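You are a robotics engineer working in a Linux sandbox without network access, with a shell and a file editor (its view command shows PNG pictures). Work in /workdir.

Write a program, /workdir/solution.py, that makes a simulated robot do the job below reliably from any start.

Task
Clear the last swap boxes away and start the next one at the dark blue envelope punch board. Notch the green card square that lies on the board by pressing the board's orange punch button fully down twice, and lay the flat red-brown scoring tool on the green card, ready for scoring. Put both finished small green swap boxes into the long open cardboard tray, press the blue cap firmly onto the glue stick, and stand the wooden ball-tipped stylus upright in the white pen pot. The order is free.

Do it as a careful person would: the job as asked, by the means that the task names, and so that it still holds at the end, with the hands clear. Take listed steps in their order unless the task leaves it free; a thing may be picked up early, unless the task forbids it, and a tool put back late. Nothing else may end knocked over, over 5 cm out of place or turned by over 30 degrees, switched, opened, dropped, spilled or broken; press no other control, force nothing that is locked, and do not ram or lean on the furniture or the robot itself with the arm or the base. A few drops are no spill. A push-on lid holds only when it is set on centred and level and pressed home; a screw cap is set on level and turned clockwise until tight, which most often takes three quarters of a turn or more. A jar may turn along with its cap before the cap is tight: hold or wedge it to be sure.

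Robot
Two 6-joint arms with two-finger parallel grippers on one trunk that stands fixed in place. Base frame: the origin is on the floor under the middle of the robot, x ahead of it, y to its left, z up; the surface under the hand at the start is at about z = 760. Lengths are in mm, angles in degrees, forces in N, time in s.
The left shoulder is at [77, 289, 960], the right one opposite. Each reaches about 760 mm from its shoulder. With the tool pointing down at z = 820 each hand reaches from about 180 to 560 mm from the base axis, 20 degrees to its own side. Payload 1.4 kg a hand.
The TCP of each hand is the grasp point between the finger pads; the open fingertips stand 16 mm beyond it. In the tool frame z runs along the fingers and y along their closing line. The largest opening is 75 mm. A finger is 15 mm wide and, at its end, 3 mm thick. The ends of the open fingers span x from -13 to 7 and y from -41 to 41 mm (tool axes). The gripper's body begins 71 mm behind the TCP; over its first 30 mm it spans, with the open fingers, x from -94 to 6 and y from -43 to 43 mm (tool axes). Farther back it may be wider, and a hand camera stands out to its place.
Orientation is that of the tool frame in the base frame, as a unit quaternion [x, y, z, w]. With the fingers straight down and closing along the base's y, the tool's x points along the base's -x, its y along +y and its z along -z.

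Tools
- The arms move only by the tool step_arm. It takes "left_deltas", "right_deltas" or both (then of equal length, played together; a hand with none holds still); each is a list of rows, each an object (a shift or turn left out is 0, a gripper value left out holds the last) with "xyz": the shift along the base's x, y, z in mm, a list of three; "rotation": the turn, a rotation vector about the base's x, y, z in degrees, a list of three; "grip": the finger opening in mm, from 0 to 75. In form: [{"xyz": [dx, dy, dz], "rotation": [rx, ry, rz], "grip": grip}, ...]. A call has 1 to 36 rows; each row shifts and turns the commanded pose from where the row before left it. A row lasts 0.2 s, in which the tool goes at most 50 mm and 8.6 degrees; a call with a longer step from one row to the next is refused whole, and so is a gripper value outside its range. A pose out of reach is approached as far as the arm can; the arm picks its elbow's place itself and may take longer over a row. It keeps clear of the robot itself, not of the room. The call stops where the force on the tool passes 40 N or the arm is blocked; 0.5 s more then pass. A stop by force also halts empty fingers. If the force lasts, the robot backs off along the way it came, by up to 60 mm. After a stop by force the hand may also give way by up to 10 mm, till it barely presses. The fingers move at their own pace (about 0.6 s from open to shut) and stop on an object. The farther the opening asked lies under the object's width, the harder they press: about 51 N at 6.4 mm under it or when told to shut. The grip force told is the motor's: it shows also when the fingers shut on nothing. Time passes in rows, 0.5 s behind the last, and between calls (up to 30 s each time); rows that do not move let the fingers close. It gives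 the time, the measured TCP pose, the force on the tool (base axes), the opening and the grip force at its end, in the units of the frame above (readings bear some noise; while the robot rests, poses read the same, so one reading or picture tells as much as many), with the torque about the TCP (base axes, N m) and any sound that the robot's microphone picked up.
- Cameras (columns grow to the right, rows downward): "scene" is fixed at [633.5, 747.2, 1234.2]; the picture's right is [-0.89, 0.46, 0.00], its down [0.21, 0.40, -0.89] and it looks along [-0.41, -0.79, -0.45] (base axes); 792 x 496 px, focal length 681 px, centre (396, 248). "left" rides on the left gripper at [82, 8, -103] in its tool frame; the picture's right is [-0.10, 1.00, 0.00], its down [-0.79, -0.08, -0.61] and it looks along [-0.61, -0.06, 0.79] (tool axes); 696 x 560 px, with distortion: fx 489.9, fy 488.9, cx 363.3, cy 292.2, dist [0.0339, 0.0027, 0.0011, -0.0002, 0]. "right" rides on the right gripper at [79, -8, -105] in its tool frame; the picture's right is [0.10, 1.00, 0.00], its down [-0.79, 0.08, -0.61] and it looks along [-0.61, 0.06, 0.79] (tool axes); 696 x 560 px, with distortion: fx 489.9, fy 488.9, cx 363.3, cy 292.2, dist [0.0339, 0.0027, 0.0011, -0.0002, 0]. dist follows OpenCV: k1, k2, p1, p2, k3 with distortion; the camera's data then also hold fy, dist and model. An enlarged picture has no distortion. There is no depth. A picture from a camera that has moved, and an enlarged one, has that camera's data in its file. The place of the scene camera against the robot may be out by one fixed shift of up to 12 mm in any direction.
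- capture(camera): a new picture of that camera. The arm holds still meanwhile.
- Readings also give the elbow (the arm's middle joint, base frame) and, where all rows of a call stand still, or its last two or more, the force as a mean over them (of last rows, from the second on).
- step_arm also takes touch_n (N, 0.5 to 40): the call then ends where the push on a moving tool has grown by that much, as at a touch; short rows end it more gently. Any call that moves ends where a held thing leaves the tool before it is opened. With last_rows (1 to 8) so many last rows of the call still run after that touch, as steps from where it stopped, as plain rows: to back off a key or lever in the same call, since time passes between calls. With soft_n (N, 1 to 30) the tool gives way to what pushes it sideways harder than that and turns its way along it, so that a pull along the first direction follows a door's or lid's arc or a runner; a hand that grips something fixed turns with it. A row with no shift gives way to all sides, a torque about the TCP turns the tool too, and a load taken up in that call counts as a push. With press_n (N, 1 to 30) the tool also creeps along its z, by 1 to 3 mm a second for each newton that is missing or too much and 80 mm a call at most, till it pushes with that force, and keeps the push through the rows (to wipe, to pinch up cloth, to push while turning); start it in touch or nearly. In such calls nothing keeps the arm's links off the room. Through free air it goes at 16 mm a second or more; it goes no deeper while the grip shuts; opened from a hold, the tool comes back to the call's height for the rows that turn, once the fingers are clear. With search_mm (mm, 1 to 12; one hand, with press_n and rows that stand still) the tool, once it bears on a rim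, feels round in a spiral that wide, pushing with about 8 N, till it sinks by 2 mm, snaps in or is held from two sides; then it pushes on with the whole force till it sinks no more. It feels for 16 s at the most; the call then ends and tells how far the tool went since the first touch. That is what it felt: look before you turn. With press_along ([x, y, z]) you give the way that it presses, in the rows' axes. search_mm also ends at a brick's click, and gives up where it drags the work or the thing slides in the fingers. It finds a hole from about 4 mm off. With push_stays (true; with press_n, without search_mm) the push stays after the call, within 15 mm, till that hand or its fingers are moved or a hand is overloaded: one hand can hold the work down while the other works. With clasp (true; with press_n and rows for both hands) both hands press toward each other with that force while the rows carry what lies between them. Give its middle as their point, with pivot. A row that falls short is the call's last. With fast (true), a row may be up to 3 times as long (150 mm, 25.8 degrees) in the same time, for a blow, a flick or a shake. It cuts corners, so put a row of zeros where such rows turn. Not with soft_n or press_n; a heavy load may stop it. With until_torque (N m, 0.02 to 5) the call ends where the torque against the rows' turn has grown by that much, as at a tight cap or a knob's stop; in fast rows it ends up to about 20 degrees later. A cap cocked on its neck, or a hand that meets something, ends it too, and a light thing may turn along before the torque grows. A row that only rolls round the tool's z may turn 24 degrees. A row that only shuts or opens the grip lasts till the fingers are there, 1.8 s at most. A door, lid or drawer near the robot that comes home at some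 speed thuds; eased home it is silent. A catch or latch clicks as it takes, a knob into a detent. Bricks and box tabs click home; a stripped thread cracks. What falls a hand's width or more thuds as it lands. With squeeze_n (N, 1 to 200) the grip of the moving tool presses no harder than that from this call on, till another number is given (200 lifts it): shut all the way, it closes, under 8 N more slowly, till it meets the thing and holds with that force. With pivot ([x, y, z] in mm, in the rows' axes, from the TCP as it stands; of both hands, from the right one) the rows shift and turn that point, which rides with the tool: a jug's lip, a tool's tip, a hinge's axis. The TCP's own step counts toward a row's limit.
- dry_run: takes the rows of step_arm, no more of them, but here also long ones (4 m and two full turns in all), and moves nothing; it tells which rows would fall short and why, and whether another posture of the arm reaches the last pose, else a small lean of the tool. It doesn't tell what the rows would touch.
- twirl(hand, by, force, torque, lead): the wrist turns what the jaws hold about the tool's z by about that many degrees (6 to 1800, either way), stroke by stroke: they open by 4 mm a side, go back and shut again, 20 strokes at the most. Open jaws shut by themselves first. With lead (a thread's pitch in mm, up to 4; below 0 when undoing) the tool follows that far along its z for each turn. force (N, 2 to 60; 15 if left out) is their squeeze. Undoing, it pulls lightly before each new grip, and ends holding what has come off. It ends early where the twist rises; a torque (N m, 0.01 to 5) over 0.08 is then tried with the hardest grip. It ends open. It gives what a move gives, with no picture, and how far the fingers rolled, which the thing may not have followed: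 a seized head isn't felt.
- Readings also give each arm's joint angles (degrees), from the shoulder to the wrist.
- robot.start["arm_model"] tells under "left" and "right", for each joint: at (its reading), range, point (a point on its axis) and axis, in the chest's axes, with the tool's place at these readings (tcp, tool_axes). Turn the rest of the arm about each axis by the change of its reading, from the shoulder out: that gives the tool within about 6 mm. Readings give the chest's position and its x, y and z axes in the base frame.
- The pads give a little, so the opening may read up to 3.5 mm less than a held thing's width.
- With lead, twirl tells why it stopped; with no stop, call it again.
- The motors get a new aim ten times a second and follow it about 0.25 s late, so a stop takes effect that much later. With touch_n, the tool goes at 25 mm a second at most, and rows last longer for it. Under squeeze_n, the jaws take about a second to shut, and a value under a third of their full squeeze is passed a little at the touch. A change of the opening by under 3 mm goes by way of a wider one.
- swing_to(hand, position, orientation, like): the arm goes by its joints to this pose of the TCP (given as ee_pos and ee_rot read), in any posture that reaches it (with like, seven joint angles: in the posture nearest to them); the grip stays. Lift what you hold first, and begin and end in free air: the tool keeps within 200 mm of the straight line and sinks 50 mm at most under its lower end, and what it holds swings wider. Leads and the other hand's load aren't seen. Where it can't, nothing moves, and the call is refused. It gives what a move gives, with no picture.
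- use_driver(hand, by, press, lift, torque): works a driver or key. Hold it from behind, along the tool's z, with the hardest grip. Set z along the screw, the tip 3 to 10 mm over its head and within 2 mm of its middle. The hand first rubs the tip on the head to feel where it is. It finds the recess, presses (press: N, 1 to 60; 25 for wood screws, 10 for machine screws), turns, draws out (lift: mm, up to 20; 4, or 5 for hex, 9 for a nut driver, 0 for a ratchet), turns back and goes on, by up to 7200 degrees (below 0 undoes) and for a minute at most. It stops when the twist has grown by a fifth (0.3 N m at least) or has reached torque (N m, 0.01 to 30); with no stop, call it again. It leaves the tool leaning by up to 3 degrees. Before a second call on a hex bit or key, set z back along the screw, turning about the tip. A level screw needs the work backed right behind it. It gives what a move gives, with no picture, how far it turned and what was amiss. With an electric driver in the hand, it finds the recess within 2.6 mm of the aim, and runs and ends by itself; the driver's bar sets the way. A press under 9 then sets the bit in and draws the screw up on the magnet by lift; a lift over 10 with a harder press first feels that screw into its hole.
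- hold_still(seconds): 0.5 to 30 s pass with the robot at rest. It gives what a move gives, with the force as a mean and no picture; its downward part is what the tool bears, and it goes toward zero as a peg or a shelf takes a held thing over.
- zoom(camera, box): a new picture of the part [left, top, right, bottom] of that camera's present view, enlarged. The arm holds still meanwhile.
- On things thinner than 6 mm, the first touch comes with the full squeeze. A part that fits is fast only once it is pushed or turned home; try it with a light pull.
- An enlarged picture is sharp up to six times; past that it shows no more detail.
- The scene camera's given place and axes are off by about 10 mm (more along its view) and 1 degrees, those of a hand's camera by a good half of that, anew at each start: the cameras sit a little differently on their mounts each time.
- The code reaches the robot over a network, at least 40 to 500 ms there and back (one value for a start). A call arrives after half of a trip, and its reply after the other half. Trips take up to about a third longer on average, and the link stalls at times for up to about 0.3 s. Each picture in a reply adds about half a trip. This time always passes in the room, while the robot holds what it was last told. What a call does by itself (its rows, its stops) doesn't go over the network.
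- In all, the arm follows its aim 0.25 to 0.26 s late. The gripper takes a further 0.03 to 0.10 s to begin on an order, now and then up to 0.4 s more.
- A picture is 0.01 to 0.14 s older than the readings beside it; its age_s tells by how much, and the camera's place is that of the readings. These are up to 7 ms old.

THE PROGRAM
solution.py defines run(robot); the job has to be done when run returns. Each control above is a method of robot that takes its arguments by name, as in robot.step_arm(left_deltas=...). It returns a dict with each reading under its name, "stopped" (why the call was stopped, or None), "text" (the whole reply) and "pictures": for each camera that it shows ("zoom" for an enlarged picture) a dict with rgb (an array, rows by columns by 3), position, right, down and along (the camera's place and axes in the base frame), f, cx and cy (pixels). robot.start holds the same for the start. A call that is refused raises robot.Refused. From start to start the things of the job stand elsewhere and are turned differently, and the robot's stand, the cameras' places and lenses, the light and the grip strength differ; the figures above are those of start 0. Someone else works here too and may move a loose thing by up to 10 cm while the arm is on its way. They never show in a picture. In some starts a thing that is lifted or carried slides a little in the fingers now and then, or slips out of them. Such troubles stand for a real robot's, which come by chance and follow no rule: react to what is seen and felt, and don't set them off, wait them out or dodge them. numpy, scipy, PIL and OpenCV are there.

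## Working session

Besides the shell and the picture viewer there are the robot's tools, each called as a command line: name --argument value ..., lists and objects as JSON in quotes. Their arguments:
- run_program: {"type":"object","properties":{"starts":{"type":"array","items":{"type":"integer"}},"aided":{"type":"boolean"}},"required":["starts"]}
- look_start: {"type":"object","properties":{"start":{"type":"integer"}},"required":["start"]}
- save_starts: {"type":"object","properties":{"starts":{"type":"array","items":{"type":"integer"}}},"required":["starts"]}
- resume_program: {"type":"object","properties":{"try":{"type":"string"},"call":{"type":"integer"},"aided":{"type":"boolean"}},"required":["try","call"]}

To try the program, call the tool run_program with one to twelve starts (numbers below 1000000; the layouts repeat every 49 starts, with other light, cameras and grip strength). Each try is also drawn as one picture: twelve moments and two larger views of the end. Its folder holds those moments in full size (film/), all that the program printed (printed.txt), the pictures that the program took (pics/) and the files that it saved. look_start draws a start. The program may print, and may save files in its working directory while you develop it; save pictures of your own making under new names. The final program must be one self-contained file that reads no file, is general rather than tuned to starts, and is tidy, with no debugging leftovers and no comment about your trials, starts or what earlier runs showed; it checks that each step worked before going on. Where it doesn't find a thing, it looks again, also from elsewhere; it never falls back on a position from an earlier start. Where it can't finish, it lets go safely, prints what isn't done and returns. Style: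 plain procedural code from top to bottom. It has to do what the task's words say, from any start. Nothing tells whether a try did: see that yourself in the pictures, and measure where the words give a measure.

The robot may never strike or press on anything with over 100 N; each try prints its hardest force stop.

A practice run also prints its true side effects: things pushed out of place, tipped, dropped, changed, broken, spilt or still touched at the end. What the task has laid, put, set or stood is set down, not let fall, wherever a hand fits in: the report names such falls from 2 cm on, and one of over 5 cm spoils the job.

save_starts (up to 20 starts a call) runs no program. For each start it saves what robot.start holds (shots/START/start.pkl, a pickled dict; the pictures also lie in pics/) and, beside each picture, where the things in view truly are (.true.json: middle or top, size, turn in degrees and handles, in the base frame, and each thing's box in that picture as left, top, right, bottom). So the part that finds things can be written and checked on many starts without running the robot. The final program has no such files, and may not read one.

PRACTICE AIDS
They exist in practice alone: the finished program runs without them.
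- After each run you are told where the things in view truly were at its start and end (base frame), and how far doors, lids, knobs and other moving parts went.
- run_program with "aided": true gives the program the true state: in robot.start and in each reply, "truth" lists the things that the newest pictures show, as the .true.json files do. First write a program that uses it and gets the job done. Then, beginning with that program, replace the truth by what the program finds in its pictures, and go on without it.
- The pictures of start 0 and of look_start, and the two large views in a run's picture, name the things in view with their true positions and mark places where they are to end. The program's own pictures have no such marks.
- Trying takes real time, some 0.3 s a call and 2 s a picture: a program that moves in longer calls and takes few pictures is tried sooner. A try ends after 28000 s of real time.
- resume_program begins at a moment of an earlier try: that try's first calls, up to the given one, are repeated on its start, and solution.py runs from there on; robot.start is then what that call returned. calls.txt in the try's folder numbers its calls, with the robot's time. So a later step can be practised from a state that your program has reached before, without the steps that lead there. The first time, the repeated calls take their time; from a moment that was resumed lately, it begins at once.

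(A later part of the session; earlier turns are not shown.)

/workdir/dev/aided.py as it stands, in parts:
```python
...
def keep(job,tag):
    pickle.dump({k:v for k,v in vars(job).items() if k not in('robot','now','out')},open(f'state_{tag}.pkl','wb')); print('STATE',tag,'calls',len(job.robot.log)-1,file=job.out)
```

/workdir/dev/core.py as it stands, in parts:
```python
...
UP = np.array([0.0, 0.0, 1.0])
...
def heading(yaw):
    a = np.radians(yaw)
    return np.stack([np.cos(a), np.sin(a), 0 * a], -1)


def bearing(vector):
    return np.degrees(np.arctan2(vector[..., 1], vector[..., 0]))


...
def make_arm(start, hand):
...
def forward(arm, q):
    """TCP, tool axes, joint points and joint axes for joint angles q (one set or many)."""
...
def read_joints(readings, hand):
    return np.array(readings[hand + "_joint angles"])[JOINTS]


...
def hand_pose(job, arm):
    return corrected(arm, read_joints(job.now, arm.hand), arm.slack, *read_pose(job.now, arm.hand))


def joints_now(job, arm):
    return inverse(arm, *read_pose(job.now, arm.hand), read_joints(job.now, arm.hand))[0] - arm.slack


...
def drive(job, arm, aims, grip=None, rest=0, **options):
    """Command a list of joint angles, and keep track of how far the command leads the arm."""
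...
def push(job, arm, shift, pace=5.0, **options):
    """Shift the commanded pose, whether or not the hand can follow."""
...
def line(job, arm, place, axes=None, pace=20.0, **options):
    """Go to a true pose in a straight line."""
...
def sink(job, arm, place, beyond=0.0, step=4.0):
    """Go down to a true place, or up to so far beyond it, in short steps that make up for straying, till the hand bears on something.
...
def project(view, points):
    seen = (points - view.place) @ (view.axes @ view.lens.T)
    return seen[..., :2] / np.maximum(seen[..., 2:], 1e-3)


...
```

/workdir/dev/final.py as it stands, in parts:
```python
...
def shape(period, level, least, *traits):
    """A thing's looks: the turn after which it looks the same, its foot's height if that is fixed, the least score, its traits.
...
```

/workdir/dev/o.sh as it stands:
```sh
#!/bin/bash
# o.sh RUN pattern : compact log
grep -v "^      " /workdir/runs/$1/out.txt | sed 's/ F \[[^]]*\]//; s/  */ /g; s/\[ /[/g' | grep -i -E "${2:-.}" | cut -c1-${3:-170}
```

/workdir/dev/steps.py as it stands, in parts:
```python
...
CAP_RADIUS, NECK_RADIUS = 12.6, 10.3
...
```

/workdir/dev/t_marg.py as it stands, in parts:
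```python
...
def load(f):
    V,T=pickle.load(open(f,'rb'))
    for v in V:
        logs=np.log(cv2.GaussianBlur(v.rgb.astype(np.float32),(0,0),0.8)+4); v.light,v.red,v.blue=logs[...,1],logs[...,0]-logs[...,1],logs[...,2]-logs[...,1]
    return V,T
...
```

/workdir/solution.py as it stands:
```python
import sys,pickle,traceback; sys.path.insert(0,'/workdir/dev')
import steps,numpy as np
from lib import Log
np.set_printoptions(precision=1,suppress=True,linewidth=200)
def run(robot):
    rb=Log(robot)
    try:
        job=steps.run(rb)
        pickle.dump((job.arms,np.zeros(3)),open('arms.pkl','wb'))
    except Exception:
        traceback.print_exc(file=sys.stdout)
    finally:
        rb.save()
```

```bash
cd /workdir && sed -n '/^class Log/,/^def /p' dev/lib.py | head -40; awk '$2>=305 && $2<=323' runs/047_start15/calls.txt | cut -c1-80; dev/o.sh 047_start15 "." 175 | awk '$1>=480' | grep -v "peck\|aim\|in hand" | head -24;  dev/o.sh 047_start6 "." 175 | awk '$1>=447' | grep -v "peck\|aim\|in hand" | head -12; grep "pot \[" runs/047_start6/out.txt | head -4
```

```text
class Log:
    def __init__(s,robot):
        s.r=robot; s.start=robot.start; s.last=robot.start; s.log=[('start',{},robot.start)]; s.Refused=robot.Refused
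    def __getattr__(s,n):
        def f(**k):
            r=getattr(s.r,n)(**k); s.log.append((n,k,r))
            if 'time' in r: s.last=r
            else: r['readings']={a:b for a,b in s.last.items() if a not in('pictures','truth','arm_model')}
            return r
        return f
    def save(s): pickle.dump(s.log,open('log.pkl','wb'))
def pose(r,h): return np.array(r[h+'_ee_pos']),R.from_quat(r[h+'_ee_rot']).as_matrix()
162 305.4 s step_arm
163 305.6 s capture
164 308.2 s step_arm
165 313.7 s step_arm
166 313.9 s capture
167 315.7 s step_arm
168 315.9 s zoom
169 316.2 s zoom
170 317.6 s step_arm
171 318.9 s step_arm
172 319.9 s step_arm
173 321.8 s step_arm
490 r down 0.30728574248121276 [-5.5 1. 24.8 350. 45. 0. 0. 41.5 0. ] [594.7 -70.8 789. ] o 24.4 
491 r eased [594.6 -71.7 788.9] o 24.4 
497 r sighted cap [601.5 -70.1 764. ] [1. 2.5 -0.2] 0 0.70 [498.9 -121.3 957.7] o 75.1 
500 r sighted cap [599. -71.6 764. ] [-2.5 -1.5 0. ] 0 0.67 [552.3 -70.7 852.1] o 41.2 
512 r at cap -0.587729964152345 [592.8 -71.9 790.5] o 41.2 
514 r shut cap [-6.4 0. 27.1 0. 45. 0. 0. 41.5 0. ] [593.7 -71.4 790.5] o 24.9 
519 r sighted stick [601.9 15.8 764. ] [-4. -1. 0.] 0 0.70 [497.2 -51. 979.7] o 24.9 
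527 l side 0.8681895867309404 320.0 [0.6 -0.7 -0.5] [503.5 131.5 967.7] o 75.0 
527 l sighted stick [600.9 21.3 764. ] [-1. 5.5 0. ] 0 0.82 [503.5 131.5 967.7] o 75.0 
663 r TROUBLE fit_cap ['cap'] the cap does not go over the stick's neck [603.4 14.9 895.7] o 24.5 
678 r down 0.2192682375222148 [-4.6 0. 26.7 0. 45. 0. 0. 41.5 0. ] [593.3 -72.2 790.8] o 24.5 
679 r eased [593. -71.8 791.1] o 24.5 
686 r sighted cap [601.7 -70.1 764. ] [3.5 1.5 -0.5] 1 0.70 [495.4 -118.9 954.9] o 74.6 
690 r sighted cap [598.7 -70.6 764. ] [-3. -0.5 0. ] 1 0.66 [551.6 -60.1 852.4] o 41.5 
702 r at cap -0.8250636356598307 [591.8 -68.7 790. ] o 41.5 
704 r shut cap [-6.4 1.1 26.8 350. 48. 0. 0. 41.5 0. ] [592. -69.1 788.6] o 24.7 
708 r sighted stick [603.9 16.8 764. ] [-3.5 -0.5 0. ] 0 0.70 [499.3 -50.2 974.1] o 24.7 
717 l side 0.8683074903413984 320.0 [0.3 -0.8 -0.5] [548.8 159.7 968.3] o 75.0 
717 l sighted stick [603.4 21.3 764. ] [-0.5 4.5 0. ] 0 0.77 [548.8 159.7 968.3] o 75.0 
768 r press 4 [-0.5 -0.7 -0.4] [594.3 9.8 848.3] o 24.7 
770 r press 8 [-0.7 -0.9 -2.2] [594. 9.7 846.5] o 24.7 
772 r TROUBLE fit_cap ['cap'] stopped in row 6 (right hand): the arm was blocked; the commanded pose is now the measured one [596.9 11.7 849.2] o 24.7 stopped in row 6 (right 
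787 r down 55.98401019056632 [-6.4 1.1 24.7 350. 48. 0. 0. 41.5 0. ] [605.3 -65.5 844.6] o 24.7 
788 r eased [606.2 -65.7 845.2] o 24.7 
447 r down 56.899391583759325 [-5.8 1. 27.5 350. 45. 0. 0. 41.5 0. ] [607.1 -70.8 848.3] o 24.7 
449 r eased [608. -70.7 848.9] o 24.7 
455 r sighted cap [700.2 -37.2 764. ] [81. 33. -59.2] 2 0.52 [486.8 -127.2 986.5] o 75.0 
458 r sighted cap NO [577.8 -152.8 904.9] o 75.0 
461 r sighted cap NO [533.5 -51.3 951.3] o 75.0 
503 l survey 
535 r sighted cap [628. -68.5 824. ] [-3. -1. 0.] 0 0.65 [587.8 -68.9 914.1] o 41.2 
548 r at cap -1.329127974832204 [621.6 -69.5 850. ] o 41.2 
550 r shut cap [-6.2 0. 27.3 0. 42. 0. 0. 41.5 0. ] [622.4 -68.9 850.3] o 24.5 
554 r sighted stick NO [510.9 -117.4 974.4] o 24.5 
558 r sighted stick NO [560.9 -207. 952.9] o 24.5 
563 r sighted stick NO [483.9 -22.4 949.4] o 24.5 
      pot [ 490.5 -146.5  760. ] 0 0.35 
      pot [ 487.5 -150.   760. ] 0 0.37 
      pot [ 445.5 -126.   760. ] 0 0.45 
      pot [ 445.5 -125.5  760. ] 0 0.48 
```

```bash
cd /workdir && for d in runs/04[3-7]*; do [ -f $d/out.txt ] && echo "$(basename $d) $(grep 'shut cap' $d/out.txt | head -1 | awk '{print $2}') tilt $(grep 'shut cap' $d/out.txt | head -1 | sed 's/.*shut cap \[ *//' | awk '{print $5}') pecks $(grep -c ' aim ' $d/out.txt) $(grep 'snap' $d/out.txt | head -1| sed 's/  */ /g' | cut -d' ' -f3- | cut -c1-90)"; done; cat > /tmp/x.py <<'EOF'
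import sys; sys.path.insert(0,'/workdir/dev')
from steps import *
import pickle
np.set_printoptions(precision=1,suppress=True,linewidth=200)
L=pickle.load(open('/workdir/runs/047_start6/log.pkl','rb')); arm=make_arm(L[0][2],'right')
for n,k,r in L:
    if n=='step_arm' and 426<r['time']<437:
        q=read_joints(r,'right'); tcp,_,pts,ax=forward(arm,q)
        print(r['time'],q,'lever',np.cross(ax,tcp-pts)[:,2],r['right_ee_pos'],r['right_wrist_force'],[l for l in r['text'].split('\n') if l.startswith(('heard','stop'))])
print(arm.limits.T)
del L
L=pickle.load(open('/workdir/runs/047_start15/log.pkl','rb'))[:168]; pickle.dump(L,open('/workdir/dev/sv15.log','wb'))
EOF
(ulimit -v 3400000; timeout 300 python /tmp/x.py)
```

```text
043_start12 r tilt 33. pecks 1 press 12 [-0.5 -0.1 -5.2] [543. 5.5 844.1] F [-4.8 -2.9 11.7] o 24.6 heard: snap
043_start26 l tilt 39. pecks 3 press 12 [-2. 1.5 -4.3] [587.7 71.5 844.3] F [-2.8 1.2 10.1] o 24.5 heard: snap
043_start27 r tilt 39. pecks 3 press 8 [-1.3 -1.7 -1.9] [594.2 -38.6 849.3] F [1.4 0.8 8.7] o 24.0 heard: snap
043_start28 r tilt 36. pecks 2 press 12 [-1.8 -1.4 -3.6] [542.1 7.1 847.4] F [-3. -2.1 10.6] o 24.7 heard: snap
043_start35 l tilt 33. pecks 2 press 12 [-1.2 1.5 -3.1] [542.6 72.6 845.5] F [-2.7 1.2 10.5] o 24.8 heard: snap
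043_start54 l tilt 42. pecks 5 press 12 [-2.6 0.9 -3.7] [590.7 67.7 847.3] F [-1.3 0.4 11.1] o 24.6 heard: snap
044_start76 r tilt 39. pecks 1 press 12 [-1.6 -0.7 -4.6] [591.2 -40. 847.1] F [-2.9 -1.1 10.1] o 24.5 heard: snap
044_start9 r tilt 36. pecks 1 press 12 [-2. -1.1 -3.2] [541.8 8.5 846.7] F [ 1.8 1.3 10.8] o 24.5 heard: snap
046_start16 r tilt 42. pecks 1 press 12 [-2.7 -1.7 -5.2] [590.3 8.5 844.9] F [ 3. 1.4 11.7] o 24.1 heard: snap
046_start33 r tilt 33. pecks 1 press 12 [-1.4 -0.6 -3.4] [544.2 8.2 845.2] F [-1.6 -1.4 9.7] o 24.5 heard: snap
046_start36 r tilt 27. pecks 1 press 12 [-0.9 -1.9 -3.9] [541.4 -40.9 846.3] F [-2. -1. 10.2] o 24.4 heard: snap
046_start60 l tilt 30. pecks 1 press 12 [-1.4 1. -2.4] [491. 21.1 847.5] F [ 1.2 -1.3 11.5] o 24.3 heard: snap
046_start66 l tilt 30. pecks 2 press 12 [-1.4 1.4 -2.8] [492.7 22.5 846.4] F [-1.2 0.1 10.8] o 24.4 heard: snap
046_start8 r tilt 33. pecks 1 press 12 [-1.2 -0.5 -3.2] [544.1 8.7 848.4] F [ 1. 0.6 10.9] o 24.5 heard: snap
047_start0 r tilt 30. pecks 1 press 12 [-1.7 -0.5 -3.5] [541.8 -38.7 848.4] F [-1.8 -0.6 10.2] o 24.2 heard: snap
047_start10 l tilt 36. pecks 1 press 12 [-1.7 0.4 -3.8] [540.4 22.5 847.8] F [ 1.2 -1. 11.2] o 24.4 heard: snap
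047_start13 l tilt 39. pecks 7 press 12 [-2.1 0.7 -3.9] [539.5 23.8 842.1] F [-0.2 0.3 11. ] o 24.6 heard: snap
047_start15 r tilt 45. pecks 33 TROUBLE fit_cap ['cap'] stopped in row 6 (right hand): the arm was blocked; the commanded 
047_start18 l tilt 36. pecks 2 press 12 [-0.9 1.4 -2.4] [547. 73.9 850. ] F [-3. 1.6 9.9] o 24.9 heard: snap
047_start4 l tilt 42. pecks 1 press 12 [-2.4 0.4 -3.5] [587.6 70.3 845.7] F [-1.1 0.3 11.3] o 24.6 heard: snap
047_start6 r tilt 45. pecks 10 TROUBLE fit_cap ['cap'] stopped in row 6 (right hand): the arm was blocked; the commanded 
047_start7 r tilt 39. pecks 3 press 12 [-3.6 -1.1 -4.8] [589.9 8.6 845.3] F [ 3.4 2. 10. ] o 24.8 heard: snap
426.5 [30.  53.3 65.3 14.7 88.8  1.1] lever [   0.  -600.1 -388.5 -144.7   -3.     1.2] [594.7, 13.8, 855.7] [-0.4, -1.2, 1.6] ['stops so far: 1, the hardest at 40 N']
428.5 [29.9 53.3 65.9 14.2 88.6  1. ] lever [   0.  -599.1 -387.4 -144.3   -3.3    1.3] [594.4, 13.0, 853.4] [2.0, 1.1, 2.6] ['stops so far: 1, the hardest at 40 N']
430.7 [29.9 53.4 65.9 14.6 88.6  1. ] lever [   0.  -597.5 -385.6 -142.6   -3.3    1.3] [592.9, 12.4, 851.6] [-3.2, -2.3, 4.8] ['stops so far: 1, the hardest at 40 N']
433.2 [29.9 53.2 66.4 12.8 88.8  1. ] lever [   0.  -601.8 -390.4 -147.8   -2.9    1.2] [596.9, 13.4, 854.6] [0.1, 1.4, 0.1] ['heard: snap', 'stops so far: 2, the hardest at 40 N', 'stopped in row 6 (right hand): the arm was blocked; the commanded pose is now the measured one']
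[[-148.  -88.    2.  -88.    2. -118.]
 [ 173.  118.  175.   88.  178.  118.]]
```

```bash
cd /workdir && cat > dev/replay.py <<'EOF'
import pickle
class Replay:
    """Feeds the program the logged replies up to the resumed call, then the live robot's."""
    def __init__(s,robot,path):
        s.log=pickle.load(open(path,'rb')); s.r=robot; s.start=s.log[0][2]; s.i=0; s.Refused=robot.Refused
    def __getattr__(s,n):
        def f(**k):
            s.i+=1
            if s.i<len(s.log):
                assert s.log[s.i][0]==n,(s.i,n,s.log[s.i][0])
                if s.i==len(s.log)-1: print('resumed',[(s.log[s.i][2][h+'_ee_pos'],s.r.start[h+'_ee_pos']) for h in('left','right')])
                return s.log[s.i][2]
            return getattr(s.r,n)(**k)
        return f
EOF
cat > dev/x_peck.py <<'EOF'
import sys,traceback; sys.path.insert(0,'/workdir/dev')
import steps,numpy as np
from steps import *
from replay import Replay
np.set_printoptions(precision=1,suppress=True,linewidth=200)
real_offset=steps.cap_offset
class Done(BaseException): pass
def experiment(job,plan):
    arm=plan.arm; seat,axes=hand_pose(job,arm); seat=sys._getframe(1).f_locals['seat']; axes=sys._getframe(1).f_locals['axes']
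    rad=heading(bearing(seat-arm.points[0])); M=np.array([rad,np.cross(UP,rad),UP])
    def off(): return M@(hand_pose(job,arm)[0]-seat)
    def show(): return '(%.1f %.1f %.1f|%.0f)'%(*off(),job.now[arm.hand+'_wrist_force'][2])
    def m1(shift):
        tcp,_,pts,ax=forward(arm,joints_now(job,arm)); way=np.radians(np.cross(ax[1],tcp-pts[1])); per=-1/way[2]; way=way*per
        sink(job,arm,seat+shift*rad+16*UP-7*way); out=[show()]
        for k in range(6):
            drive(job,arm,(joints_now(job,arm)+arm.lead+[0,4*per,0,0,0,0])[None],rest=1); out.append(show())
            if off()[2]<13 or (k>0 and off()[2]<17 and off()[0]-shift>1.5): break
        return out
    def m3(shift):
        sink(job,arm,seat+shift*rad+23*UP); out=[show()]
        for k in range(8):
            o=hand_pose(job,arm)[0]-seat-shift*rad
            push(job,arm,np.r_[-0.7*o[:2]*(o[2]>16.5),-3.0],rest=1); out.append(show())
            if off()[2]<13 or (off()[2]<16.5 and off()[0]-shift>2): break
        return out
    for name,m,shift in [('j2',m1,0),('loop',m3,0),('j2',m1,-1),('loop',m3,-1)]*3:
        offset=real_offset(job,plan); seat[:2]=(hand_pose(job,arm)[0]+offset)[:2]
        out=m(shift); print(name,shift,'OK ' if off()[2]<13.5 else 'no ',*out)
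        line(job,arm,seat+46*UP,axes,pace=12); line(job,arm,seat+36*UP,axes,pace=10,rest=1)
    raise Done
steps.cap_offset=experiment
def run(robot):
    try: steps.run(Replay(robot,'/workdir/dev/sv15.log'))
    except Done: pass
    except Exception: traceback.print_exc(file=sys.stdout)
EOF
cp dev/x_peck.py solution.py
```

```text
(no output)
```

resume_program --try "047_start15" --call 167

```text
start 15: the program ran to its end; ended at 540 s after 186 calls; force stops 1, the hardest at 40 N; side effects: glue stick cap is still touched; picture: runs/048_start15/film.png
truly, at the start (base frame, mm): orange punch button middle [449.0, 50.0, 787.0], slid to -0.0 (shut 0.0, open 8.0); swap box middle [599.0, 215.0, 773.0], turned -90.0 degrees; cardboard tray top [397.0, 434.0, 764.0], turned 147.0 degrees; swap box middle [599.0, 125.0, 773.0], turned -90.0 degrees; glue stick middle [599.0, 15.0, 804.0], turned -90.0 degrees; scoring tool middle [360.0, -186.0, 763.0], turned 58.0 degrees; card square middle [385.0, 50.0, 768.0]; ball stylus middle [458.0, -300.0, 764.0], turned 13.0 degrees; pen pot top [490.0, -145.0, 764.0], turned -90.0 degrees; envelope punch board middle [391.0, 49.0, 771.0], turned -90.0 degrees; pen pot middle [490.0, -145.0, 809.0], turned -90.0 degrees; glue stick cap middle [600.0, -70.0, 778.0], turned -90.0 degrees; circle punch lever middle [597.0, -276.0, 802.0], turned to -0.0 degrees (shut 0.0, open 7.0); cardboard tray middle [397.0, 434.0, 774.0], turned 147.0 degrees; circle punch middle [603.0, -275.0, 775.0], turned -86.0 degrees; grid paper pad middle [699.0, 35.0, 762.0], turned -86.0 degrees
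truly, at the end (base frame, mm): orange punch button middle [450.0, 50.0, 787.0], slid to -0.0 (shut 0.0, open 8.0); swap box middle [438.0, 412.0, 773.0], turned -73.0 degrees; cardboard tray top [399.0, 435.0, 764.0], turned 147.0 degrees; swap box middle [360.0, 461.0, 773.0], turned -93.0 degrees; glue stick middle [603.0, 17.0, 804.0], turned -91.0 degrees; scoring tool middle [360.0, -186.0, 763.0], turned 58.0 degrees; card square middle [385.0, 50.0, 768.0]; ball stylus middle [458.0, -300.0, 764.0], turned 13.0 degrees; pen pot top [490.0, -145.0, 764.0], turned -90.0 degrees; glue stick cap middle [604.0, 18.0, 872.0], turned -50.0 degrees; grid paper pad middle [699.0, 35.0, 762.0], turned -86.0 degrees; pen pot middle [490.0, -145.0, 809.0], turned -90.0 degrees; envelope punch board middle [391.0, 49.0, 771.0], turned -90.0 degrees; web address sign middle [810.0, 50.0, 764.0]; circle punch lever middle [597.0, -276.0, 802.0], turned to -0.0 degrees (shut 0.0, open 7.0); circle punch middle [603.0, -275.0, 775.0], turned -86.0 degrees
truly, parts that move: orange punch button slides from 0 (shut) to 8 (open) mm: -0 at the start, -0 to 8 on the way, -0 at the end; circle punch lever turns from 0 (shut) to 7 (open) degrees: -0 at the start, -0 to -0 on the way, -0 at the end; kitchen scale tare button slides from 0 (shut) to 2 (open) mm: -0 at the start, -0 to -0 on the way, -0 at the end; heart punch lever turns from 0 (shut) to 7 (open) degrees: -0 at the start, -0 to -0 on the way, -0 at the end
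cal [386.3  52.4   0.1 104.6] 0.7253651708431321 [9, 9]
cal [386.4  52.4   0.1 104.6] 0.7246905155269815 [9, 9]
resumed [([502.8, 127.0, 966.3], [502.6, 127.0, 967.0]), ([599.5, 15.3, 886.8], [599.6, 14.6, 888.0])]
j2 0 no  (0.9 -0.1 24.3|2) (0.4 -0.9 19.0|0) (0.8 -0.2 16.6|1) (1.5 -1.0 16.3|1) (2.2 -1.0 16.6|2)
loop 0 OK  (-0.5 0.4 22.3|0) (1.2 0.4 23.0|1) (0.1 0.0 19.4|2) (0.7 -0.1 19.0|1) (0.3 0.1 16.6|1) (2.3 0.2 16.9|2) (0.4 -0.0 11.1|1)
j2 -1 no  (-0.6 1.1 22.7|-0) (-0.5 0.5 21.8|0) (0.4 1.0 22.4|1) (-0.5 0.5 20.4|-1) (-0.7 0.9 16.6|0) (-0.2 0.5 16.6|2) (1.0 0.9 16.7|3)
loop -1 OK  (-1.0 -0.0 22.8|0) (-0.6 -0.3 21.8|-0) (-0.3 0.2 20.8|1) (-0.8 0.1 18.2|1) (-0.6 0.1 16.7|1) (-0.3 0.1 15.7|2) (-0.2 -0.1 14.2|2) (-0.9 0.1 11.9|2)
j2 0 no  (0.6 -0.8 22.8|2) (0.1 -0.5 17.0|2) (1.6 -0.3 17.1|2) (1.5 -0.4 16.6|2)
loop 0 OK  (0.4 -0.2 22.6|1) (0.9 -0.0 20.5|2) (-0.6 -0.2 16.0|2) (-0.4 -0.2 13.6|2) (-0.5 -0.8 11.4|1)
j2 -1 no  (-0.1 -0.2 23.7|0) (-0.9 -0.1 19.4|1) (-1.1 -0.0 18.8|-0) (-1.3 0.1 18.8|1) (-0.4 0.1 16.8|1) (0.3 -0.0 16.3|1) (1.1 0.2 16.3|1)
loop -1 OK  (-0.1 -0.1 24.2|2) (-0.9 -0.3 22.1|2) (-0.8 -0.2 20.2|2) (-0.4 -0.1 18.2|2) (-1.1 -0.1 13.7|2) (-0.4 -0.2 11.8|1)
j2 0 no  (0.8 0.4 22.2|2) (3.6 0.4 21.9|1) (3.6 0.3 21.9|3) (4.8 0.6 21.7|3) (5.9 0.3 21.5|3) (6.6 0.3 22.0|3) (9.4 0.7 21.5|3)
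loop 0 no  (1.8 -0.4 22.3|2) (5.1 -0.1 22.6|2) (3.8 -0.3 22.3|2) (1.8 -1.3 21.6|3) (2.5 -0.8 21.5|3) (2.2 -1.5 21.2|2) (2.8 -1.4 21.5|2) (1.9 -1.1 21.1|5) (1.8 -0.8 20.9|4)
j2 -1 no  (-1.9 0.3 23.3|-1) (-0.3 0.1 22.1|-1) (1.2 0.3 21.9|0) (1.8 -0.2 21.6|1) (2.9 0.5 21.7|1) (2.9 0.4 21.3|3) (3.9 0.4 21.4|3)
loop -1 no  (-0.5 0.0 23.8|1) (-0.2 -0.2 21.9|0) (1.7 -0.4 22.1|2) (3.4 -1.7 22.5|3) (2.5 -0.9 22.0|2) (1.6 -1.4 21.8|3) (0.8 -1.1 21.6|3) (1.5 -0.6 21.5|3) (0.7 -0.8 21.3|4)
```

```bash
cd /workdir && ls runs/048_start15/pics | grep png | tail -26 | tr '\n' ' '; python - <<'EOF'
import cv2,glob,numpy as np
f=sorted(glob.glob('/workdir/runs/048_start15/pics/*zoom*.png'))
pick=[0,1,14,15,16,17,22,23]
ims=[cv2.resize(cv2.imread(f[i]),(380,380)) for i in pick]
for im,i in zip(ims,pick): cv2.putText(im,str(i//2+1),(5,25),0,0.8,(0,0,255),2)
cv2.imwrite('/workdir/view/a.png',np.vstack([np.hstack(ims[0::2]),np.hstack(ims[1::2])]))
EOF
```

```text
199_zoom.png 201_zoom.png 212_zoom.png 213_zoom.png 229_zoom.png 230_zoom.png 245_zoom.png 246_zoom.png 263_zoom.png 264_zoom.png 275_zoom.png 276_zoom.png 292_zoom.png 293_zoom.png 309_zoom.png 310_zoom.png 325_zoom.png 326_zoom.png 345_zoom.png 346_zoom.png 364_zoom.png 365_zoom.png 376_zoom.png 377_zoom.png 
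```

View /workdir/view/a.png

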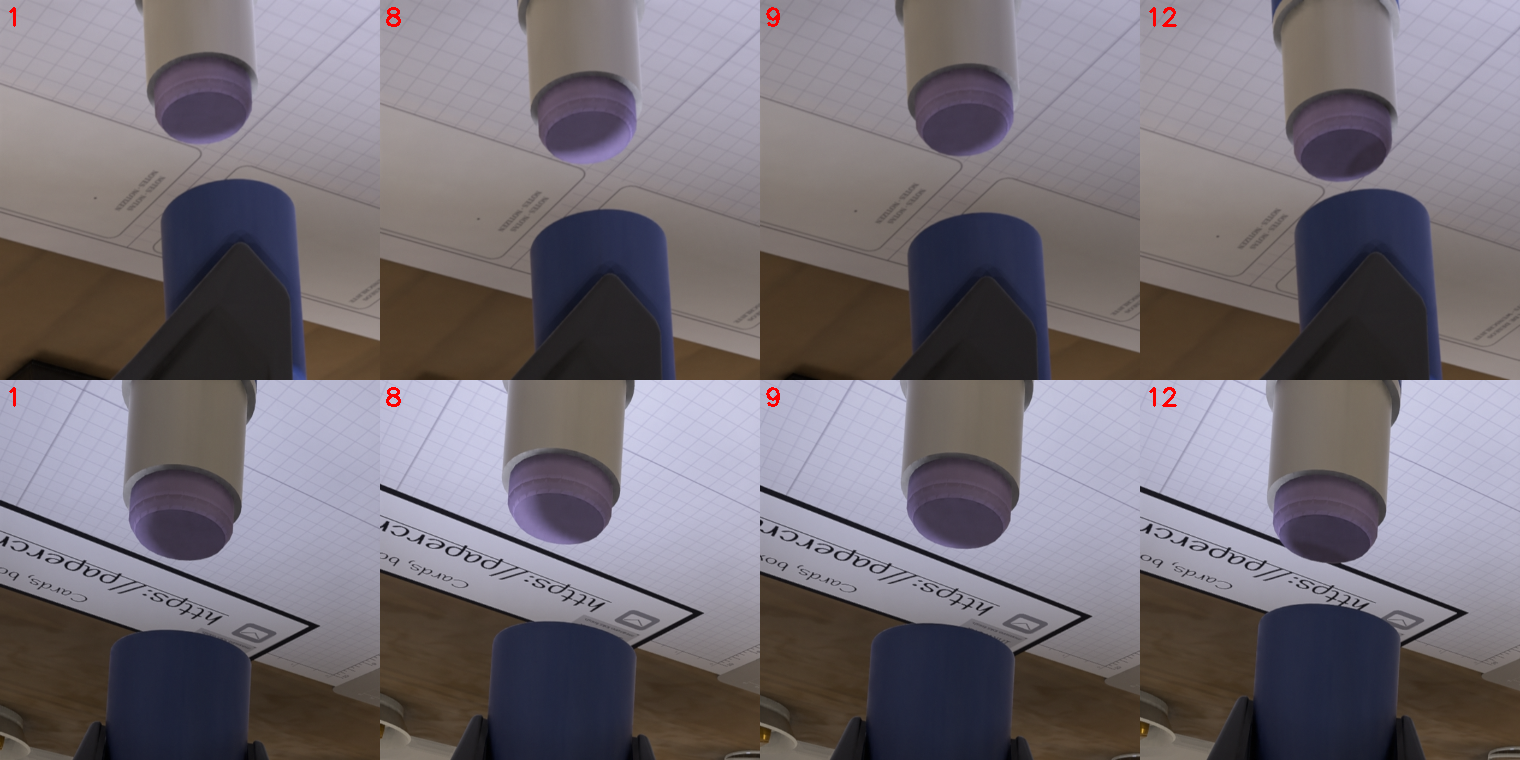

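```bash
cd /workdir && python - <<'EOF'
s=open('dev/x_peck.py').read()
s=s.replace('''    for name,m,shift in [('j2',m1,0),('loop',m3,0),('j2',m1,-1),('loop',m3,-1)]*3:
        offset=real_offset(job,plan); seat[:2]=(hand_pose(job,arm)[0]+offset)[:2]
        out=m(shift); print(name,shift,'OK ' if off()[2]<13.5 else 'no ',*out)
''','''    real_axis=steps.upright_axis; keep=[]
    def spy(views,middle,radius,heights):
        r=real_axis(views,middle,radius,heights); keep.append(([SimpleNamespace(rgb=v.rgb,lens=v.lens,place=v.place,axes=v.axes) for v in views],middle.copy(),r)); return r
    steps.upright_axis=spy; s0=seat.copy()
    for name,m,shift in [('loop',m3,0),('loop',m3,-0.6)]*7:
        offset=real_offset(job,plan); seat[:2]=(hand_pose(job,arm)[0]+offset)[:2]; hp,ha=hand_pose(job,arm)
        print('cap',(M@(keep[-2][2]-hp))[:2],'stick',(M@(keep[-1][2]-s0))[:2],end=' ')
        out=m(shift); print(shift,'OK ' if off()[2]<13.5 else 'no ',*out); import pickle; pickle.dump(keep,open('keep.pkl','wb'))
''').replace("if off()[2]<13 or (off()[2]<16.5 and off()[0]-shift>2): break","if off()[2]<13 or off()[0]-shift>3: break")
open('dev/x_peck.py','w').write(s)
EOF
cp dev/x_peck.py solution.py
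```

```text
(no output)
```

resume_program --try "047_start15" --call 167

```text
start 15: the program ran to its end; ended at 535 s after 183 calls; force stops 0; side effects: glue stick cap is still touched; picture: runs/049_start15/film.png
truly, at the start (base frame, mm): orange punch button middle [449.0, 50.0, 787.0], slid to -0.0 (shut 0.0, open 8.0); swap box middle [599.0, 215.0, 773.0], turned -90.0 degrees; cardboard tray top [397.0, 434.0, 764.0], turned 147.0 degrees; swap box middle [599.0, 125.0, 773.0], turned -90.0 degrees; glue stick middle [599.0, 15.0, 804.0], turned -90.0 degrees; scoring tool middle [360.0, -186.0, 763.0], turned 58.0 degrees; card square middle [385.0, 50.0, 768.0]; ball stylus middle [458.0, -300.0, 764.0], turned 13.0 degrees; pen pot top [490.0, -145.0, 764.0], turned -90.0 degrees; envelope punch board middle [391.0, 49.0, 771.0], turned -90.0 degrees; pen pot middle [490.0, -145.0, 809.0], turned -90.0 degrees; glue stick cap middle [600.0, -70.0, 778.0], turned -90.0 degrees; circle punch lever middle [597.0, -276.0, 802.0], turned to -0.0 degrees (shut 0.0, open 7.0); cardboard tray middle [397.0, 434.0, 774.0], turned 147.0 degrees; circle punch middle [603.0, -275.0, 775.0], turned -86.0 degrees; grid paper pad middle [699.0, 35.0, 762.0], turned -86.0 degrees
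truly, at the end (base frame, mm): orange punch button middle [450.0, 50.0, 787.0], slid to -0.0 (shut 0.0, open 8.0); swap box middle [438.0, 412.0, 773.0], turned -73.0 degrees; cardboard tray top [399.0, 435.0, 764.0], turned 147.0 degrees; swap box middle [360.0, 461.0, 773.0], turned -93.0 degrees; glue stick middle [602.0, 17.0, 804.0], turned -90.0 degrees; scoring tool middle [360.0, -186.0, 763.0], turned 58.0 degrees; card square middle [385.0, 50.0, 768.0]; ball stylus middle [458.0, -300.0, 764.0], turned 13.0 degrees; pen pot top [490.0, -145.0, 764.0], turned -90.0 degrees; glue stick cap middle [605.0, 20.0, 873.0], turned -50.0 degrees; grid paper pad middle [699.0, 35.0, 762.0], turned -86.0 degrees; pen pot middle [490.0, -145.0, 809.0], turned -90.0 degrees; envelope punch board middle [391.0, 49.0, 771.0], turned -90.0 degrees; web address sign middle [810.0, 50.0, 764.0]; circle punch lever middle [597.0, -276.0, 802.0], turned to -0.0 degrees (shut 0.0, open 7.0); circle punch middle [603.0, -275.0, 775.0], turned -86.0 degrees
truly, parts that move: orange punch button slides from 0 (shut) to 8 (open) mm: -0 at the start, -0 to -0 on the way, -0 at the end; circle punch lever turns from 0 (shut) to 7 (open) degrees: -0 at the start, -0 to -0 on the way, -0 at the end
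cal [386.3  52.4   0.1 104.6] 0.7253651708431321 [9, 9]
cal [386.4  52.4   0.1 104.6] 0.7246905155269815 [9, 9]
resumed [([502.8, 127.0, 966.3], [502.6, 127.0, 967.0]), ([599.5, 15.3, 886.8], [599.6, 14.6, 888.0])]
cap [10.5  0.6] stick [ 8.1 -0.3] 0 no  (0.2 -0.5 23.0|1) (-0.2 -0.6 20.0|2) (0.8 -0.7 18.4|1) (1.6 -0.4 16.5|2) (4.5 -0.1 17.3|2)
cap [11.3 -0. ] stick [8.2 0.8] -0.6 no  (-0.2 0.3 24.5|1) (0.5 0.4 24.0|0) (-0.4 1.2 21.1|1) (-1.0 0.7 18.2|-0) (0.0 0.6 18.4|2) (0.3 1.2 17.1|2) (3.1 0.8 17.2|2)
cap [11.4  0. ] stick [8.5 0.5] 0 no  (-0.3 0.4 21.3|0) (0.9 -0.1 22.1|2) (0.8 -0.3 21.1|2) (0.0 -0.2 17.7|1) (0.9 -0.2 17.8|2) (2.8 -0.2 17.0|2) (6.4 0.0 17.6|2)
cap [11.4 -0.3] stick [9.  0.7] -0.6 no  (-1.4 0.6 23.7|1) (0.0 1.1 23.3|2) (-0.5 0.1 19.3|2) (-0.1 -0.2 17.6|2) (2.1 -0.3 17.0|2) (5.7 0.4 17.6|3)
cap [11.6 -0.2] stick [9.8 0.1] 0 OK  (0.3 -0.4 23.3|2) (1.9 -0.2 23.2|2) (-0.7 -0.3 16.6|1) (0.2 -0.4 16.0|2) (-0.5 -0.4 11.4|1)
cap [11.5 -0.3] stick [9.7 0.4] -0.6 no  (-1.1 -1.1 21.0|2) (-1.1 -1.1 17.4|1) (0.0 -0.1 16.8|2) (2.5 -0.1 16.8|1)
cap [11.9 -0.4] stick [9.9 0.4] 0 no  (-0.5 0.3 21.3|2) (-0.1 -0.0 19.8|2) (-0.0 -0.0 17.3|2) (2.3 -0.2 16.8|2) (5.8 -0.2 17.4|2)
cap [ 6.9 -0. ] stick [10.6 -0.4] -0.6 no  (-0.6 -0.2 21.9|2) (0.6 -0.4 21.3|2) (4.5 -0.4 22.2|2)
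cap [ 6.7 -0.1] stick [10.7  0. ] 0 no  (0.1 0.3 24.1|1) (0.9 0.4 21.7|1) (2.5 0.2 21.9|1) (7.0 0.3 22.3|2)
cap [7.5 0.2] stick [11.1  0. ] -0.6 no  (-0.4 -0.2 22.7|0) (0.2 0.2 22.1|1) (2.3 0.2 22.3|1) (2.7 0.0 22.4|2)
cap [6.2 0.1] stick [11.3 -0.2] 0 no  (-1.0 -0.1 24.3|2) (-0.2 -0.2 22.2|2) (1.6 0.1 21.7|2) (5.3 0.6 22.1|3)
cap [ 7.2 -0.3] stick [11.6 -0.1] -0.6 no  (-0.0 0.1 24.3|0) (-0.0 0.1 23.0|0) (2.0 0.2 22.3|1) (3.2 1.3 22.4|2)
cap [ 6.  -0.2] stick [11.5  0.5] 0 no  (2.0 -0.8 24.5|1) (2.1 -0.8 21.8|1) (6.4 -0.4 22.2|3)
cap [5.9 0.2] stick [11.6  1.1] -0.6 no  (-1.2 -0.0 22.7|2) (-0.2 0.2 21.5|2) (1.9 0.0 21.5|2) (6.7 -0.0 22.0|2)
```

```bash
cd /workdir && cat > dev/t_axis.py <<'EOF'
import sys; sys.path.insert(0,'/workdir/dev')
from steps import *
import pickle
np.set_printoptions(precision=1,suppress=True,linewidth=200)
K=pickle.load(open('/workdir/runs/049_start15/keep.pkl','rb')); cols=[]
for t in (0,6,7,12):
    (V,c0,c1),(_,s0,s1)=K[2*t],K[2*t+1]; col=[]; print(t,c0,c1,s0,s1)
    for v in V:
        sc=480/v.rgb.shape[0]; im=cv2.resize(v.rgb,None,fx=sc,fy=sc); im=(255*(im/255.)**0.6).astype(np.uint8)
        for m,r,hs,c in((c0,CAP_RADIUS,(1.5,6),(0,255,0)),(c1,CAP_RADIUS,(1.5,6),(255,0,0)),(s1,NECK_RADIUS,(64,74),(255,0,0))):
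            a=heading(bearing(m-v.place)+90)
            for s in(-r,r):
                p=project(v,m+s*a+np.outer(hs,UP))*sc; cv2.line(im,*[tuple(x) for x in p.round().astype(int).tolist()],c,1)
        col.append(im[:480,:480])
    cols.append(np.vstack(col))
cv2.imwrite('/workdir/view/a.png',np.hstack(cols)[...,::-1])
EOF
python dev/t_axis.py
```

```text
0 [602.2  15.8 864.7] [605.9  18.6 864.7] [601.  15. 764.] [603.2  16.  764. ]
6 [598.6  15.1 863.9] [604.1  18.  863.9] [604.3  17.4 764. ] [604.4  17.5 764. ]
7 [599.2  14.7 863.1] [600.4  15.3 863.1] [604.4  17.5 764. ] [605.5  17.1 764. ]
12 [604.   16.5 860.7] [604.4  16.7 860.7] [606.2  17.9 764. ] [605.8  18.4 764. ]
```

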